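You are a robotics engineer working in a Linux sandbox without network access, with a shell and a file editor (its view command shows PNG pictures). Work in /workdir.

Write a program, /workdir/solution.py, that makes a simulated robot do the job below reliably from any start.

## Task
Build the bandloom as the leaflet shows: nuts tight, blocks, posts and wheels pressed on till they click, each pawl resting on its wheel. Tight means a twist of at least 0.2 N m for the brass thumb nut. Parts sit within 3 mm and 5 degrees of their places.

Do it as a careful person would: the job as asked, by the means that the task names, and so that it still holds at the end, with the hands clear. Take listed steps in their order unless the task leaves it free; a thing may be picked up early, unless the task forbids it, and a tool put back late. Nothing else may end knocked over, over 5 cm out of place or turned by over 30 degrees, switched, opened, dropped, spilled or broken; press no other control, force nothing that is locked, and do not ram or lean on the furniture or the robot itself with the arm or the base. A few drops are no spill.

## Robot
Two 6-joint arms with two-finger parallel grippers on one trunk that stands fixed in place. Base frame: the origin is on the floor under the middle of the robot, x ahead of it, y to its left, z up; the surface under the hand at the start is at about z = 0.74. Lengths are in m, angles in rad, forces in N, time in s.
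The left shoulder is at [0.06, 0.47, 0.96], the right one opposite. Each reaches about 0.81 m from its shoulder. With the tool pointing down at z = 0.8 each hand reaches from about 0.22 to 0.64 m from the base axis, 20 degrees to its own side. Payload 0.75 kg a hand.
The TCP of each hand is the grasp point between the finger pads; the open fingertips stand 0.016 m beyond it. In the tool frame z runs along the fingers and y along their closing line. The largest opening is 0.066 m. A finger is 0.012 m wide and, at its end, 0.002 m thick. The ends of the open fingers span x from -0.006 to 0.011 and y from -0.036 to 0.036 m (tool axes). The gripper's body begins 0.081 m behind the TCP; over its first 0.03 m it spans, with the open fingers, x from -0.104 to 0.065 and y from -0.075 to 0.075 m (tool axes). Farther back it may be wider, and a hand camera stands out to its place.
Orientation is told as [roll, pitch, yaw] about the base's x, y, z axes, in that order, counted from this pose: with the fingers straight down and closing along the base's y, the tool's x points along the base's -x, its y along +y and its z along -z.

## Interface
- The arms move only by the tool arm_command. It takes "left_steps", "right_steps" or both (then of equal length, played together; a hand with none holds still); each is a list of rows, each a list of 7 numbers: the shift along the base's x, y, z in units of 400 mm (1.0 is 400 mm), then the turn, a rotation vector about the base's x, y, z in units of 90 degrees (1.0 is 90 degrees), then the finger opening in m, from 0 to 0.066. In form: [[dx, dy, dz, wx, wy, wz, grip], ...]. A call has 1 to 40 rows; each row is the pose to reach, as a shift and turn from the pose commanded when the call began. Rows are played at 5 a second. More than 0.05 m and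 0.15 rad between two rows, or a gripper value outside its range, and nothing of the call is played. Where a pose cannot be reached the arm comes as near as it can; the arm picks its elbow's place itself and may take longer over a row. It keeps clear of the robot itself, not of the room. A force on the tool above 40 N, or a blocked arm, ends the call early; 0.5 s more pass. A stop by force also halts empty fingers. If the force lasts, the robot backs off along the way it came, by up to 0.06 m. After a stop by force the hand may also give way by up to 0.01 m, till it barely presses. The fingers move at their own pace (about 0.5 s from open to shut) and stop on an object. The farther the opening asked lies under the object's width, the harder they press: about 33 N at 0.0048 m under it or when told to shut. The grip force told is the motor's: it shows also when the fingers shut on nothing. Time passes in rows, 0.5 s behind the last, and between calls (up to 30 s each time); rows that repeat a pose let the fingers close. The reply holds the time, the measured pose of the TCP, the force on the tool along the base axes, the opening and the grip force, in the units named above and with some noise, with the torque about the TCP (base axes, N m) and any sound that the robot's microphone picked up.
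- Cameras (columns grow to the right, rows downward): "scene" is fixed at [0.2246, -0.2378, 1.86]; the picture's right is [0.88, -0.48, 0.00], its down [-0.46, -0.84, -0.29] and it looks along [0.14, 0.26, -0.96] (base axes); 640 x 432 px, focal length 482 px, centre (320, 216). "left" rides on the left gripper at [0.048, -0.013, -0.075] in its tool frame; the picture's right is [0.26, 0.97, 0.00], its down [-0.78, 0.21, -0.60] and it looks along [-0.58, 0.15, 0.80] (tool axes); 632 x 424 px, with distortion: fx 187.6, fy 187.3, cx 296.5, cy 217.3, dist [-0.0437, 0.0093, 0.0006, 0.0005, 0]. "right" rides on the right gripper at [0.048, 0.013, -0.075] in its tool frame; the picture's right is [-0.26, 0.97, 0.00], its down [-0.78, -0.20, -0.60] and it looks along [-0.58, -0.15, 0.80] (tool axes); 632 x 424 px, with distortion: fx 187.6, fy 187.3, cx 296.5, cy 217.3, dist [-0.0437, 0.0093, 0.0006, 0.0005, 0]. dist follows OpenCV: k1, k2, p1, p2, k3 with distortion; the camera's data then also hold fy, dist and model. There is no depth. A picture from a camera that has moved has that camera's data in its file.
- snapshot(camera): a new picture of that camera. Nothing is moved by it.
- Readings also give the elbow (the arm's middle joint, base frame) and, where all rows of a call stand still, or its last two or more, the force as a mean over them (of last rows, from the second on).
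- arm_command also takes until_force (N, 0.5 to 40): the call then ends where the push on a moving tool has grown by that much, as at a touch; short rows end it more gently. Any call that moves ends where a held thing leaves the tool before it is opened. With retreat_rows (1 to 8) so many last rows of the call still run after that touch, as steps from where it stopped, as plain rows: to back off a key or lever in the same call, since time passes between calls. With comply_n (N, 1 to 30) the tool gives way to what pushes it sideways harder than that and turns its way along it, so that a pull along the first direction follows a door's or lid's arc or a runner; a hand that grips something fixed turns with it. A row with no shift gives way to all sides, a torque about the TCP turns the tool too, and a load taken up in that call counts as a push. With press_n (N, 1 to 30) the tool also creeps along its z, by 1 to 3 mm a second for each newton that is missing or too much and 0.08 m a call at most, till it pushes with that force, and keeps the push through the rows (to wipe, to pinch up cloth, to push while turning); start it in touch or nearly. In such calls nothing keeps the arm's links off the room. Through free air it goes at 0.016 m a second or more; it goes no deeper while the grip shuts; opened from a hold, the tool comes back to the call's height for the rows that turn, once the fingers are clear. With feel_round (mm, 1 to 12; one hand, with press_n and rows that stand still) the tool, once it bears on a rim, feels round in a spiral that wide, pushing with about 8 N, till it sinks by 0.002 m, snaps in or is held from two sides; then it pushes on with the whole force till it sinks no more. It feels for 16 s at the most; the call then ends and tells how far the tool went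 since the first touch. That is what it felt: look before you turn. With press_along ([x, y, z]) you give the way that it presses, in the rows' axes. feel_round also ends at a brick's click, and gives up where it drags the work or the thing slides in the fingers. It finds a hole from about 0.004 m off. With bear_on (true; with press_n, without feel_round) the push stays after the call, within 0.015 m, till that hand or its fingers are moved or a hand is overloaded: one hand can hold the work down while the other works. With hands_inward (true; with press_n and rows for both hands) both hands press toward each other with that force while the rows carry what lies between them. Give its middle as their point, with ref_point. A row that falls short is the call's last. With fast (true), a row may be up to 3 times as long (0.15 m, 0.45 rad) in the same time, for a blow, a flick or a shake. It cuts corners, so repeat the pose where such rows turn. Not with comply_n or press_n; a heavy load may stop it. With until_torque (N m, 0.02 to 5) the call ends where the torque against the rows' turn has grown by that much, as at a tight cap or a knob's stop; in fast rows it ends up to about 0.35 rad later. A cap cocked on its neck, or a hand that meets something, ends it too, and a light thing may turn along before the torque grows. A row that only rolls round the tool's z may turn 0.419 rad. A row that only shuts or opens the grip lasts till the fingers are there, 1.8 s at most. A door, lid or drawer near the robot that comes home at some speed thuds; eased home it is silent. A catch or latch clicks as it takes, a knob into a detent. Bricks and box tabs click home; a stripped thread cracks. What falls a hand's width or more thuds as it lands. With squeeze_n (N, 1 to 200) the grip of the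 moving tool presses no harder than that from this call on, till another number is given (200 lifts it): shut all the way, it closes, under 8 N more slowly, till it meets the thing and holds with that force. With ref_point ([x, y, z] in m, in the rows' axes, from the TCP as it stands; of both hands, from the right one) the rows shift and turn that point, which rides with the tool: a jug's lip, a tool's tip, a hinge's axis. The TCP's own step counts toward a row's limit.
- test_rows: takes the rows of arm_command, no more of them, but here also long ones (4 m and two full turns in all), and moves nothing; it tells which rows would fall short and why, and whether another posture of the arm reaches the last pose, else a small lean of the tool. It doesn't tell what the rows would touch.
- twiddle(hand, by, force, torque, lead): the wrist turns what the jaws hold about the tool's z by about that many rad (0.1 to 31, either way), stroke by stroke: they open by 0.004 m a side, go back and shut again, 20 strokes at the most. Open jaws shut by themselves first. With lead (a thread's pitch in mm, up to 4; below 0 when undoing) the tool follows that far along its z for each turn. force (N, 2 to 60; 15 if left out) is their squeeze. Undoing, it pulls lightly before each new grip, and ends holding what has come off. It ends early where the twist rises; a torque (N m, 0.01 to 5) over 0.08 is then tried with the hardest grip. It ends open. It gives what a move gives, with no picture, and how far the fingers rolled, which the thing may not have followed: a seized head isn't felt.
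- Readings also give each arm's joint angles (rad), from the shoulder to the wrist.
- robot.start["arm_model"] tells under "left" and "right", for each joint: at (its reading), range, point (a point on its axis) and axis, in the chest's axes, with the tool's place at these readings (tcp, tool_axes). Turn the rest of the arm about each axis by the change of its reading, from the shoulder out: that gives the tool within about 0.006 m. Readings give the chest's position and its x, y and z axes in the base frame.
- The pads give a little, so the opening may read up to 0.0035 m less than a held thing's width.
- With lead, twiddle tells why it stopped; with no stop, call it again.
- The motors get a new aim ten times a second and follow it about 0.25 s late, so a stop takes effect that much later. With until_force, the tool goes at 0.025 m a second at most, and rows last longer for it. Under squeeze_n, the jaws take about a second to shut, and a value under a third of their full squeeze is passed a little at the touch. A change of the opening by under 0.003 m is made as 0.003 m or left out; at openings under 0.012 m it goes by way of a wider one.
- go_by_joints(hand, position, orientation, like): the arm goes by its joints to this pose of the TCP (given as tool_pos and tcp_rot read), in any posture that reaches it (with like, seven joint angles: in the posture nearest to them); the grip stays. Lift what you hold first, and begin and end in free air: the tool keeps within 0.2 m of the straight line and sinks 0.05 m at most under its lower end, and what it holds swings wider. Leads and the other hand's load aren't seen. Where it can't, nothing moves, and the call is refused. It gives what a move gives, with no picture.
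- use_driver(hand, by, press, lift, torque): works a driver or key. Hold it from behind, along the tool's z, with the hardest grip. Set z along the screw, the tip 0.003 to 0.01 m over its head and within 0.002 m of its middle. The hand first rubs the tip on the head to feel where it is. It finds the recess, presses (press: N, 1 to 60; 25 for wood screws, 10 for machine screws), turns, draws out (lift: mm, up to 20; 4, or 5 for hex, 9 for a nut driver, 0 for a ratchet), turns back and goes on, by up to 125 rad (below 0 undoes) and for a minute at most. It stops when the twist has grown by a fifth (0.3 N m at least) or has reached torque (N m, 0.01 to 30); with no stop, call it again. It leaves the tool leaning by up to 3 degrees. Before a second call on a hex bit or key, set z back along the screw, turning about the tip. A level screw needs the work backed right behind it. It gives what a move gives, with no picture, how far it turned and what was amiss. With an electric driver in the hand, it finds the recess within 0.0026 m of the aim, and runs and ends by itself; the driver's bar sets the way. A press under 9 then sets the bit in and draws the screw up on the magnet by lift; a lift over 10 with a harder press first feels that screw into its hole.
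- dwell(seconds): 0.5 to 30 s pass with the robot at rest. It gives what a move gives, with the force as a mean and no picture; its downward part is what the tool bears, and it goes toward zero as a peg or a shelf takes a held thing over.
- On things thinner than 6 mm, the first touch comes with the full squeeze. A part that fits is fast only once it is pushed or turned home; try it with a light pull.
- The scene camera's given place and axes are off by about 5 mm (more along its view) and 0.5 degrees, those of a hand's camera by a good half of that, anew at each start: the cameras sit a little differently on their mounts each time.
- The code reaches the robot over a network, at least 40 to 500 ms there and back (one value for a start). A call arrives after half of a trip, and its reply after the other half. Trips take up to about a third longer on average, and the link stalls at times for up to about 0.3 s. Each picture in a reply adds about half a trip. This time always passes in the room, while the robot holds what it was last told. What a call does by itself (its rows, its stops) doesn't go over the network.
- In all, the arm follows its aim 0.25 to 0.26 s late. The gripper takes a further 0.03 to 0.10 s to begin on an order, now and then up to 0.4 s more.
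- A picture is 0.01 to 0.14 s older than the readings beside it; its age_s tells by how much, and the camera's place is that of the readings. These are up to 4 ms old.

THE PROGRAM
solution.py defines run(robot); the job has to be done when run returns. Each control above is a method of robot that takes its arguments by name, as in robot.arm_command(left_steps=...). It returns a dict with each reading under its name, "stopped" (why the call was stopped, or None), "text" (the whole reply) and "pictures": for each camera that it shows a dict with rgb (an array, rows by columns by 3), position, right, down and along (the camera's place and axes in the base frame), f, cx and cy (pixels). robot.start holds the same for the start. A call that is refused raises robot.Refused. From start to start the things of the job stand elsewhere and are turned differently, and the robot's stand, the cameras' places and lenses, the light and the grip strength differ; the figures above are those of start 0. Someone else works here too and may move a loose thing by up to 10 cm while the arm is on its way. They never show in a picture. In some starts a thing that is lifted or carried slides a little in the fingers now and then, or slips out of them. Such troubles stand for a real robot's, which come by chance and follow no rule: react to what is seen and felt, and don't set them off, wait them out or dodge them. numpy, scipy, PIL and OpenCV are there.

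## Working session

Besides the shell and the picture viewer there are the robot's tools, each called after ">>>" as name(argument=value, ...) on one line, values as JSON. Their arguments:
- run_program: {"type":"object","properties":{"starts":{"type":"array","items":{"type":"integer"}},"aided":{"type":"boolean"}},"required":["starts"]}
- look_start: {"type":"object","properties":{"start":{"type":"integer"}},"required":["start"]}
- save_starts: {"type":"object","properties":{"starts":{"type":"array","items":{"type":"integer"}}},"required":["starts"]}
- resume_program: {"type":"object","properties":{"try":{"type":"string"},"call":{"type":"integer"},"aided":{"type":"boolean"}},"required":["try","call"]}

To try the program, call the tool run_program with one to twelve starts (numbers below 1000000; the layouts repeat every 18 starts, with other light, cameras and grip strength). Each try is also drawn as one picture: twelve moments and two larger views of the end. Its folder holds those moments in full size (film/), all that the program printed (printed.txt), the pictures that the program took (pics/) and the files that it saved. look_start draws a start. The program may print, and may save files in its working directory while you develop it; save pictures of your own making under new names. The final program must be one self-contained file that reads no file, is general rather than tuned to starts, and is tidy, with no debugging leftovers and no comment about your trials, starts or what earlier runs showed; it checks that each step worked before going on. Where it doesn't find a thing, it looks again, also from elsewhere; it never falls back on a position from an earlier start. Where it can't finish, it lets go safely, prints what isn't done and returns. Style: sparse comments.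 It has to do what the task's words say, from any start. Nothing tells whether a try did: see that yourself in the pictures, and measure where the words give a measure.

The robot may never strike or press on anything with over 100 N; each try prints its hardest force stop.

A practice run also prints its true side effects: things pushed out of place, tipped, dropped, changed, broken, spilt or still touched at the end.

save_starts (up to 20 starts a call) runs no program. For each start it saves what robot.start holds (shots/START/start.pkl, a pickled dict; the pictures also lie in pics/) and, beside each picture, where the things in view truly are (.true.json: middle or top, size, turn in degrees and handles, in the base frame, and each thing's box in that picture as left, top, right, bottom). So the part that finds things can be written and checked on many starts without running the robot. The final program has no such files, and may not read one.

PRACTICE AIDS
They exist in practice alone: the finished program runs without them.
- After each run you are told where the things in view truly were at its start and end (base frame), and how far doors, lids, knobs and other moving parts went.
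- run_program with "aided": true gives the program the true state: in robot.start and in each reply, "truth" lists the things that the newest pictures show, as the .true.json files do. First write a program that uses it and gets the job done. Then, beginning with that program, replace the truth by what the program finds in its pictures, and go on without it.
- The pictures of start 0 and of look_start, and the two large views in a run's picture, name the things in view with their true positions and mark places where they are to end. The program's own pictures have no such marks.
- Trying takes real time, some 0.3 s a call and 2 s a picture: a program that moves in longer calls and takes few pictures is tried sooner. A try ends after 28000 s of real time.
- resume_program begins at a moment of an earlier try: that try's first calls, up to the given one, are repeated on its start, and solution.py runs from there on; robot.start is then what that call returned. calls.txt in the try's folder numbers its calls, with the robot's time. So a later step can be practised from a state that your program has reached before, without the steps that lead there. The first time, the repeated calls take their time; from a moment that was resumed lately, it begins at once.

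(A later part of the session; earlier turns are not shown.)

```bash
cd /workdir && cat src/c_see.py src/d_arm.py
```

```text
# ---------------------------------------------------------------- pictures and edge fitting

def sample(image, uv):
    uv = np.asarray(uv, np.float32)
    flat = uv.reshape(-1, 2)
    flat = np.concatenate([flat, np.zeros((-len(flat) % 256 + 256, 2), np.float32)]).reshape(-1, 256, 2)
    out = cv2.remap(image, flat, None, cv2.INTER_LINEAR, borderMode=cv2.BORDER_REPLICATE)
    return out.reshape((-1,) + image.shape[2:])[:uv.size // 2].reshape(uv.shape[:-1] + image.shape[2:]).astype(np.float32)


def strength(g):
    g = np.maximum(g - 0.8, 0)
    return g / (g + 3.0)


class View:
    """A picture with its camera; T is the camera's pose, x to the right, y down, z along the view."""

    def __init__(self, picture):
        self.rgb = np.asarray(picture['rgb'], np.uint8)
        u, _, v = np.linalg.svd(np.array([picture['right'], picture['down'], picture['along']]).T)
        self.T = self.told = pose(u @ v, picture['position'])
        self.f = np.array([picture['f'], picture.get('fy', picture['f'])])
        self.c = np.array([picture['cx'], picture['cy']]) - 0.5
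        self.dist = np.array(picture.get('dist', np.zeros(5)), float)
        self.size = np.array(self.rgb.shape[1::-1])
        self.covered = np.zeros(self.size[::-1] // 2, bool)
        self.maps, self.arm = {}, None

    def lens(self, X):
        """Pixels of points in the camera's frame."""
        k1, k2, p1, p2 = self.dist[:4].tolist()
        z = np.maximum(X[..., 2], 1e-3)
        x, y = X[..., 0] / z, X[..., 1] / z
        r2 = np.minimum(x * x + y * y, 6)
        k = 1 + r2 * (k1 + k2 * r2)
        return np.stack([x * k + 2 * p1 * x * y + p2 * (r2 + 2 * x * x),
                         y * k + p1 * (r2 + 2 * y * y) + 2 * p2 * x * y], -1) * self.f + self.c

    def project(self, P):
        return self.lens((np.asarray(P) - self.T[:3, 3]) @ self.T[:3, :3])

    def flow(self, P):
        """Pixels of the points, and how they move for a metre along each world axis."""
        uv = self.project(P[..., None, :] + np.eye(4, 3, -1) * 1e-5)
        return uv[..., 0, :], (uv[..., 1:, :] - uv[..., :1, :]) * 1e5

    def cells(self, uv):
        """Flat indices into the half-size maps; whatever is out of the picture falls on their rim."""
        w, h = self.size // 2
        return np.clip(uv[..., 1] * 0.5 + 0.25, 0, h - 1).astype(np.int32) * w + np.clip(uv[..., 0] * 0.5 + 0.25, 0, w - 1).astype(np.int32)

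    def cover(self, solids, grow=2):
        """Marks the (shape, pose) pairs as hiding what is behind them."""
        mask = self.covered.astype(np.uint8)
        for shape, T in solids:
            for hull in shape.hulls:
                P = apply(T, hull)
                P = ((P[:, None] + np.linspace(0, 1, 5)[:, None, None, None] * (P - P[:, None])).reshape(-1, 3) - self.T[:3, 3]) @ self.T[:3, :3]
                P = P[P[:, 2] > 0.3 * np.hypot(P[:, 0], P[:, 1])]
                if len(P) > 2:
                    outline = cv2.convexHull((self.lens(P) / 2).astype(np.int32))
                    cv2.fillConvexPoly(mask, outline, 1)
                    cv2.polylines(mask, [outline], True, 1, 2 * grow)
        self.covered, self.maps = mask > 0, {}

    def open_to(self, P, others=(), covers=True):
        """Which points are in the picture and not behind the hand or the given (shape, pose) pairs."""
        uv = self.project(P)
        ok = ((uv > 3) & (uv < self.size - 4)).all(-1) & ~(self.covered.ravel()[self.cells(uv)] & covers)
        for shape, T in others:
            back, i = inv(T), np.flatnonzero(ok)
            if len(i):
                ok[i] = ~shape.hides(apply(back, P[i]), apply(back, self.T[:3, 3]))
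        return ok

    def edge_map(self, reach):
        """Half-size maps of edge strength within reach, above that of the neighbourhood, for twelve directions."""
        if reach not in self.maps:
            tone = cv2.GaussianBlur(np.sqrt(self.rgb.astype(np.float32) + 12) * 16, (0, 0), 0.7)
            gx, gy = cv2.Sobel(tone, -1, 1, 0, scale=1 / 8), cv2.Sobel(tone, -1, 0, 1, scale=1 / 8)
            a, b, c = (cv2.transform(x, np.full((1, 3), 1 / 3)) for x in (gx * gx, gy * gy, gx * gy))
            level, way = strength(0.6 * np.sqrt(a + b)), (cv2.phase(a - b, 2 * c) * (127.9 / PI)).astype(np.uint8)
            disc = cv2.getStructuringElement(cv2.MORPH_ELLIPSE, (2 * reach + 1,) * 2)
            maps = []
            for i in range(12):
                x = level * cv2.LUT(way, np.exp(5 * np.cos(np.arange(256) * PI / 128 - i * PI / 6) - 5).astype(np.float32))
                x = cv2.GaussianBlur(cv2.resize(cv2.dilate(x, disc), self.size // 2, interpolation=cv2.INTER_AREA), (0, 0), 0.3 * reach + 0.1)
                x = (x - 0.7 * cv2.blur(x, (4 * reach + 7,) * 2)) * ~self.covered
                x[[0, -1]], x[:, [0, -1]] = 0, 0
                maps.append((127 * x).astype(np.int8).ravel())
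            self.maps[reach] = np.array(maps)
        return self.maps[reach]


def facing(shape, eye):
    """Which edge samples are outlines or creases seen from the eyes, given in the shape's frame."""
    a, b = (eye.astype(np.float32) @ N.T.astype(np.float32) - (shape.P * N).sum(1).astype(np.float32) for N in (shape.N1, shape.N2))
    return a * b < 0, (np.minimum(a, b) > 0.002) & ~shape.smooth


def edge_scores(view, shape, poses, shifts, reach, count=40):
    """For each pose and each shift of it: the mean edge strength along the shape's edges."""
    maps, (w, h) = view.edge_map(reach), view.size // 2
    shifts, scores = np.c_[shifts, np.ones(len(shifts))].T.astype(np.float32), []
    for part in np.array_split(poses, len(poses) * max(count * shifts.shape[1], 4 * len(shape.P)) // 400000 + 1):
        if not len(part):
            continue
        outline, crease = facing(shape, apply(inv(part), view.T[:3, 3]))
        total = np.cumsum((outline + np.float32(0.5) * crease) * (shape.length * shape.exposed).astype(np.float32), axis=1)
        i = np.array([np.searchsorted(t, (np.arange(count) + 0.5) / count * t[-1]) for t in total])
        R = np.swapaxes(part[:, :3, :3], 1, 2)
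        uv, flow = view.flow(shape.P[i] @ R + part[:, None, :3, 3])
        t = ((shape.T[i] @ R)[..., None, :] @ flow)[..., 0, :]
        bins = np.round(np.arctan2(t[..., 0], -t[..., 1]) * 12 / PI).astype(np.int32) % 12
        motion = (np.concatenate([flow, uv[..., None, :] + 0.5], -2) / 2).reshape(-1, 4, 2).astype(np.float32)
        u, v = (np.clip(motion[..., k] @ shifts, 0, n - 1).astype(np.int32) for k, n in enumerate((int(w), int(h))))
        v *= int(w)
        v += u
        v += bins.reshape(-1, 1) * maps.shape[1]
        scores.append(maps.take(v).reshape(len(part), count, -1).sum(1, dtype=np.int32))
    return np.concatenate(scores) / np.float32(127 * count)


class Edges:
    """The edge samples of one shape that one view can show."""

    def __init__(self, view, shape, T, others=(), covers=True, spacing=2.5):
        self.view = view
        eye = apply(inv(T), view.T[:3, 3])
        outline, crease = facing(shape, eye)
        i = np.flatnonzero((outline | crease) & shape.exposed)
        P = apply(T, shape.P[i])
        span = np.linalg.norm(view.project(P + shape.T[i] @ T[:3, :3].T * shape.length[i, None]) - view.project(P), axis=1)
        keep = np.diff(np.floor(np.r_[0, np.cumsum(np.minimum(span, spacing))] / spacing)) > 0
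        i, P = i[keep], P[keep]
        ok = view.open_to(P, others, covers)
        ok[ok] = ~shape.hides(shape.P[i[ok]], eye)
        i = i[ok]
        self.outline, self.line, self.P, self.T = outline[i], shape.line[i], shape.P[i], shape.T[i]

    def __len__(self):
        return len(self.P)

    def place(self, T):
        """World points, their pixels, the edge normals there, and the motion along them for a metre along each world axis."""
        P = apply(T, self.P)
        uv, flow = self.view.flow(P)
        t = unit(((self.T @ T[:3, :3].T)[:, None] @ flow)[:, 0])
        n = np.stack([-t[:, 1], t[:, 0]], 1)
        return P, uv, n, (flow @ n[..., None])[..., 0]

    def contrast(self, uv, n, offsets):
        """Steepness of the picture across each sample at evenly spaced offsets, and its brightness there."""
        step = offsets[1] - offsets[0]
        k = max(1, int(round(0.75 / step)))
        grid = uv[:, None] + n[:, None] * (offsets[0] + step * np.arange(-k, len(offsets) + k))[:, None]
        along = np.stack([n[:, 1], -n[:, 0]], 1)[:, None] * 0.8
        tone = (sample(self.view.rgb, grid + along) + sample(self.view.rgb, grid - along)) / 2
        joined = ((self.line[1:] == self.line[:-1]) & (abs(np.diff(uv, axis=0)).max(1) < 14))[:, None, None].astype(np.float32)
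        total, count = tone.copy(), np.ones((len(tone), 1, 1), np.float32)
        total[1:] += tone[:-1] * joined
        total[:-1] += tone[1:] * joined
        count[1:] += joined
        count[:-1] += joined
        total /= count
        g = (total[:, 2 * k:] - total[:, :-2 * k]) / (2 * k * step)
        return np.sqrt((g * g).mean(2)), total[:, k:-k].mean(2)

    def match(self, uv, n, sigma):
        """For each sample: the offset of the picture's edge along the normal, the trust in it, and how well it fits."""
        step = 0.5 if sigma < 2.1 else 1.0 if sigma < 5 else 2.0
        k = int(np.ceil((2.2 * sigma + 1) / step))
        s = np.arange(-k, k + 1) * step
        g, tone = self.contrast(uv, n, s)
        a, b, c = g[:, :-2], g[:, 1:-1], g[:, 2:]
        at = s[1:-1] + step * np.clip(0.5 * (c - a) / np.maximum(2 * b - a - c, 1e-6), -0.5, 0.5)
        w = (b >= a) * (b > c) * strength(8 * b / np.sqrt(tone[:, 1:-1] + 12)) * np.exp(-0.5 * (at / sigma) ** 2)
        total = w.sum(1)
        return (w * at).sum(1) / (total + 1e-9), total / (total + 0.25), w.max(1)


class Thing:
    def __init__(self, kind, T):
        self.kind, self.shape, self.T = kind, kind.shape, T
        self.in_hand, self.lost, self.fit, self.merit = False, False, 1.0, 1.0

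    @property
    def centre(self):
        return apply(self.T, self.kind.centre)

    @property
    def solid(self):
        return self.shape, self.T


def in_front(view, thing, things):
    """The solids that may hide a part of the thing."""
    others = [t for t in things if t is not thing and t.kind is not SHEET]
    rays = np.array([apply(t.T, t.shape.middle) for t in [thing] + others]) - view.T[:3, 3]
    far, radii = np.linalg.norm(rays, axis=1), np.array([t.shape.radius for t in [thing] + others])
    cone = np.arcsin(np.minimum(radii / far, 1)) + PI * (radii > far)
    near = (angle(rays, rays[0]) < cone + cone[0]) & (far - radii < far[0] + radii[0])
    return [t.solid for t, close in zip(others, near[1:]) if close]


def spread(*sizes):
    """The covariance of independent motions, each given as (shift, turn) or as six numbers."""
    return np.diag(np.concatenate([np.repeat(s, 6 // len(s)) for s in sizes]) ** 2 + 1e-14)


def adjust(pairs, groups, prior, sigmas, scenery=(), offset=0.0):
    """Moves each group of views and things as one body until the edges of the (view, thing) pairs fit.

    prior is the covariance of the groups' motions, offset how far they have moved already.
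    Returns that motion, its covariance, and each pair's count of samples and mean fit.
    """
    trust, x = np.linalg.inv(prior), np.zeros(6 * len(groups)) + offset
    for k, sigma in enumerate(sigmas):
        if k % 3 == 0:
            edges = [Edges(v, t.shape, t.T, in_front(v, t, scenery), not t.in_hand) for v, t in pairs]
        origins = [getattr(g[0], 'centre', g[0].T[:3, 3]) for g in groups]
        H, b, fits = trust.copy(), -trust @ x, np.zeros((len(pairs), 2))
        for (view, thing), e, fit in zip(pairs, edges, fits):
            if len(e) < 3:
                continue
            P, uv, n, G = e.place(thing.T)
            r, w, good = e.match(uv, n, sigma)
            fit[:] = len(e), np.average(good, weights=1 + e.outline)
            signs = [(i, (thing in g) - (view in g)) for i, g in enumerate(groups) if (thing in g) != (view in g)]
            if signs:
                J = np.concatenate([s * np.c_[G, np.cross(P - origins[i], G)] for i, s in signs], 1)
                cols = np.concatenate([6 * i + np.arange(6) for i, _ in signs])
                shared = np.bincount(e.line, w)[e.line] * (0.02 + (G * G).sum(1) * 0.00012 ** 2)
                w = w * (0.6 + 0.4 * e.outline) / (0.25 * sigma ** 2 + shared)
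                H[np.ix_(cols, cols)] += (J.T * w) @ J
                b[cols] += J.T @ (w * r)
        step = np.linalg.solve(H, b) * (1.25 if k < len(sigmas) - 1 else 1)
        x += step
        for g, origin, s in zip(groups, origins, step.reshape(-1, 6)):
            motion = nudged(pose(p=origin), s) @ pose(p=-origin)
            for member in g:
                member.T = motion @ member.T
    return x, np.linalg.inv(H), fits


# ---------------------------------------------------------------- arms

LOW = np.array([-2.2, -1.7, 0.55, -2.3, 0.25, -3.0])
HIGH = np.array([2.2, 1.15, 2.8, 2.3, 2.1, 3.0])
SOFTNESS = np.array([2.7, 2.65, 2.75, 7.0, 7.5, 20.0]) * 1e-3
DOWN = np.diag([-1.0, 1.0, -1.0])
ELBOW, FORE, HAND = np.array([0.06, 0, 0.3]), 0.3, 0.2

# What is calibrated: joint offsets, the arm's foot, the camera's mount, and flex under weight.
SPREAD = np.array([25, 12, 8, 50, 28, 45, 3, 3, 3, 6, 8, 4, 0.6, 0.6, 0.6, 1.5, 2, 1.5, 0, 1, 2.5, 2, 2, 0]) * 1e-3 + 1e-7


def links(q):
    """Poses of the upper arm, the forearm, the wrist and the tool, seen from the shoulder."""
    upper = turn(EZ, q[..., 0]) @ turn(EY, q[..., 1])
    fore = upper @ pose(p=ELBOW) @ turn(EY, q[..., 2])
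    wrist = fore @ shift(z=FORE) @ turn(EZ, q[..., 3])
    return upper, fore, wrist, wrist @ turn(EY, q[..., 4]) @ turn(EZ, q[..., 5]) @ shift(z=HAND)


def jacobian(q):
    upper, fore, wrist, tool = (T[..., :3, :] for T in links(q))
    axes = np.stack([upper[..., 1] * 0 + EZ, upper[..., 1], fore[..., 1], fore[..., 2], wrist[..., 1], tool[..., 2]], -2)
    points = np.stack([T[..., 3] for T in (upper, upper, fore, wrist, wrist, wrist)], -2)
    return np.swapaxes(np.concatenate([np.cross(axes, tool[..., None, :, 3] - points), axes], -1), -1, -2)


def weight_torques(q, load=0.0):
    a, b = q[..., 1], q[..., 1] + q[..., 2]
    c4, s4, c5, s5 = np.cos(q[..., 3]), np.sin(q[..., 3]), np.cos(q[..., 4]), np.sin(q[..., 4])
    hand = 0.7 + 2 * load
    elbow = (3.7 + 3 * load) * np.sin(b) + hand * (np.sin(b) * c5 + np.cos(b) * s5 * c4)
    shoulder = elbow + (21.2 + 10 * load) * (0.06 * np.cos(a) + 0.3 * np.sin(a))
    return np.stack([0 * a, shoulder, elbow, -hand * np.sin(b) * s5 * s4, hand * (np.sin(b) * c5 * c4 + np.cos(b) * s5), 0 * a], -1)


def joints_for(T):
    """The joint angles for tool poses seen from the shoulder; out of reach, the elbow is straight."""
    w = T[..., :3, 3] - HAND * T[..., :3, 2]
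    upper, lean = norm(ELBOW), np.arctan2(ELBOW[0], ELBOW[2])
    bend = np.arccos(np.clip(((w * w).sum(-1) - upper ** 2 - FORE ** 2) / (2 * upper * FORE), -1, 1))
    q1 = np.arctan2(w[..., 1], w[..., 0])
    q2 = np.arctan2(np.hypot(w[..., 0], w[..., 1]), w[..., 2]) - np.arctan2(FORE * np.sin(bend), upper + FORE * np.cos(bend)) - lean
    c1, s1, c, s = (f(a)[..., None] for a in (q1, q2 + bend + lean) for f in (np.cos, np.sin))
    out = c1 * T[..., 0, :3] + s1 * T[..., 1, :3]
    x, y, z = c * out - s * T[..., 2, :3], c1 * T[..., 1, :3] - s1 * T[..., 0, :3], s * out + c * T[..., 2, :3]
    return np.stack([q1, q2, bend + lean, np.arctan2(y[..., 2], x[..., 2]), np.arccos(np.clip(z[..., 2], -1, 1)),
                     np.arctan2(z[..., 1], -z[..., 0])], -1)


def slack(q):
    """How far the joints are from their nearest limit."""
    return np.minimum(q - LOW, HIGH - q).min(-1)


class Arm:
    """One arm. q holds its joint readings, aim the joint angles that it is told to keep."""

    def __init__(self, robot, side, heard):
        self.robot, self.side, self.sign, self.heard = robot, side, 1 if side == 'left' else -1, heard
        self.senses = np.array([-self.sign, 1, 1, -self.sign, 1, -self.sign])
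        model = robot.start['arm_model'][side]
        self.shoulder = np.array(robot.start['chest position']) + model['point'][1]
        self.errors, self.usual = np.zeros((2, len(SPREAD)))
        self.grip, self.bias = WIDEST, np.eye(4)
        self.held, self.hold, self.width, self.load = None, None, 0.0, 0.0
        self.edges, self.adrift = np.zeros((2, 6)), 0.0
        self.read(robot.start)
        self.lens = View(robot.start['pictures'][side])
        self.mount = inv(links(self.q)[3]) @ moved(self.lens.T, -self.shoulder)
        self.aim = self.q + self.lead(self.q, 0)

    def read(self, reply):
        key = self.side + '_'
        q = np.delete(reply[key + 'joint angles'], 2) * self.senses
        told = pose(Rotation.from_euler('xyz', reply[key + 'tcp_rot']).as_matrix() @ DOWN, reply[key + 'tool_pos'] - self.shoulder)
        weights = np.r_[[8.0] * 3, [1.0] * 3]
        A, b = np.r_[jacobian(q) * weights[:, None], np.eye(6)], np.r_[diff(told, links(q)[3]) * weights, np.zeros(6)]
        self.q = q + np.linalg.lstsq(A, b, rcond=None)[0]
        self.gap, self.squeeze = reply[key + 'finger_gap'], reply[key + 'grasp_force']
        self.force, self.torque = np.array(reply[key + 'contact_force']), np.array(reply[key + 'ft_torque'])
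        self.stopped = reply['stopped'] or ('out of reach' if 'hand out of reach' in reply['text'] else None)
        self.heard += re.findall('snap|click|pop', ' '.join(re.findall('heard:(.*)', reply['text'])))

    def foot(self, errors):
        return self.bias @ pose(expm(errors[9:12]), self.shoulder + errors[6:9])

    def frames(self, q, errors=None):
        e = self.errors if errors is None else errors
        return [self.foot(e) @ T for T in links(q + e[:6] + e[18:] * weight_torques(q, self.load))]

    def tool(self, q=None):
        return self.frames(self.q if q is None else q)[3]

    def solids(self, q=None):
        upper, fore, _, tool = self.frames(self.q if q is None else q)
        held = [(self.held.shape, tool @ self.hold)] if self.held else []
        return held + hand_solids(tool, self.gap) + [(FOREARM, fore), (UPPER_ARM, upper)]

    def eye(self, errors=None):
        """The camera's pose in the tool's frame."""
        return nudged(self.mount, (self.errors if errors is None else errors)[12:18])

    def camera(self, q, errors=None):
        return self.frames(q, errors)[3] @ self.eye(errors)

    def joints(self, T):
        q = joints_for(inv(self.foot(self.errors)) @ T) - self.errors[:6]
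        return q - self.errors[18:] * weight_torques(q, self.load)

    def lead(self, q, way):
        """How far the aim has to lie from q against weight, and against friction when the joints move that way."""
        torque = weight_torques(q, self.load)
        friction = (np.array([5.2, 2.0, 7.3, 2.6, 1.4, 3.8]) + np.array([0, 1.35, 0, 0, 0, 0]) * abs(torque)) * 1e-3
        return -SOFTNESS * torque + way * friction + (self.edges[0] * (1 - way) + self.edges[1] * (1 + way)) / 2

    def pushing(self, q, force):
        """The aim with which the tool pushes so hard at q."""
        give = SOFTNESS * (jacobian(q)[:3].T @ force)
        return q + self.lead(q, np.clip(give / 0.003, -1, 1)) + give

    def play(self, aims, grip=None, widest_turn=0.142, **how):
        """Sends the arm along the aims, one row each."""
        self.grip = self.grip if grip is None else float(np.clip(grip, 0, WIDEST))
        T = links(np.array([self.aim, *aims]))[3]
        steps = np.linalg.norm(diff(T[1:], T[:-1]).reshape(-1, 2, 3), axis=2) / (0.047, widest_turn)
        aims = np.concatenate([np.linspace(a, b, int(n) + 2)[1:] for a, b, n in zip([self.aim, *aims], aims, steps.max(1))])
        for i in range(0, len(aims), 40):
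            part = aims[i:i + 40]
            rows = diff(links(part)[3], links(self.aim)[3]) / np.r_[[0.4] * 3, [PI / 2] * 3]
            reply = self.robot.arm_command(**{self.side + '_steps': np.c_[rows, np.full(len(rows), self.grip)].tolist()}, **how)
            self.read(reply)
            self.aim = part[-1]
            log('play', self.side, self.aim, self.q, reply)  #dbg
            if self.stopped:
                self.aim, self.adrift = self.q + self.lead(self.q, 0), 1.0
                return False
        return True

    def go_by_joints(self, q):
        """Also makes the aim known again after the robot has changed it by itself."""
        aim = q + self.lead(q, 0)
        T = links(aim)[3]
        try:
            self.read(self.robot.go_by_joints(
                hand=self.side, position=(T[:3, 3] + self.shoulder).tolist(), like=np.insert(aim * self.senses, 2, 0).tolist(),
                orientation=Rotation.from_matrix(T[:3, :3] @ DOWN).as_euler('xyz').tolist()))
        except self.robot.Refused:
            return self.glide([q])
        self.aim, self.adrift = aim, 0.0
        return True

    def glide(self, path, speed=0.04, rest=True, push=np.zeros(3), **how):
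        """Follows joint waypoints, at most `speed` a row, and stops with friction made good; push is a force to end with."""
        q, aims, way = self.q, [], np.zeros(6)
        for goal, speed in zip(path, np.broadcast_to(speed, len(path))):
            probe = links(q + np.linspace(0, 1, 9)[:, None] * (goal - q))[3]
            step = diff(probe[1:], probe[:-1]) * 8
            n = max(np.linalg.norm(step[:, :3], axis=1).max() / speed, np.linalg.norm(step[:, 3:], axis=1).max() / min(0.12, 8 * speed))
            way = np.clip((goal - q) / 0.0006, -1, 1)
            qs = q + np.linspace(0, 1, int(n) + 2)[1:, None] * (goal - q)
            aims += list(qs + self.lead(qs, way))
            aims.append(aims[-1])
            q = goal
        if push.any():
            aims += list(np.linspace(aims[-1], self.pushing(q, push), int(norm(push) / 4) + 2)[1:])
        aims += [aims[-1]] * (1 + push.any())
        if rest:
            aims += list(np.linspace(aims[-1], q + self.lead(q, 0), int(norm(push) / 15) + 2)[1:])
        self.way = way
        log('glide', self.side, self.q, q, way, aims[-1], push, self.load)  #dbg
        return self.play(aims, **how)

    def settle(self, goal, tolerance=0.0008, tries=3):
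        """Creeps to joint angles in free air, learning the joints' friction on the way."""
        for _ in range(tries):
            miss = diff(links(goal)[3], links(self.q)[3])
            if norm(miss[:3]) < tolerance and norm(miss[3:]) < 12 * tolerance:
                return True
            self.glide([goal], 0.004)
            self.learn(goal)
        return False

    def learn(self, goal):
        short = np.clip(goal - self.q, -0.01, 0.01)
        self.aim, self.adrift = self.aim - 0.7 * self.adrift * short, 0.5 * self.adrift
        self.edges = np.clip(self.edges + 0.2 * short * np.clip([0.2 - self.way, 0.2 + self.way], 0.2, 1) * abs(self.way), -0.006, 0.006)

    def steer(self, miss):
        """Shifts all later aims against a miss of the tool, as far as it exceeds the usual scatter."""
        step = unit(miss) * np.clip(0.7 * (norm(miss) - 0.0007), 0, 0.002)
        self.aim = self.aim + np.linalg.solve(jacobian(self.q), np.r_[step, 0, 0, 0])
        self.adrift = max(self.adrift, min(1.0, 300 * norm(step)))

    def roll(self, to):
        """Turns the last joint alone."""
        rolls = np.linspace(self.aim[5], to, int(abs(to - self.aim[5]) / 0.38) + 2)
        return self.play([np.r_[self.aim[:5], x] for x in np.r_[rolls[1:], to]], widest_turn=0.41)

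    def sweep(self, path, force, **how):
        """Follows close joint waypoints, one a row, with a steady push."""
        way = np.clip(np.gradient(path, axis=0) / 0.0002, -1, 1)
        aims = path + self.lead(path, way) + SOFTNESS * (force @ jacobian(path)[:, :3])
        return self.play([*aims[1:], aims[-1]], **how)

    def set_grip(self, gap, **how):
        return self.play([self.aim] * 3, gap, **how)

    def snapshot(self):
        view = View(self.robot.snapshot(camera=self.side)['pictures'][self.side])
        view.arm, view.gap = self, self.gap
        view.q = self.q = joints_for(moved(view.T, -self.shoulder) @ inv(self.mount))
        return self.locate(view)

    def locate(self, view):
        view.T, view.covered = self.camera(view.q), np.zeros_like(view.covered)
        view.cover([(RAIL, self.tool(view.q))] + hand_solids(self.tool(view.q), view.gap)[1:])
        return view
```

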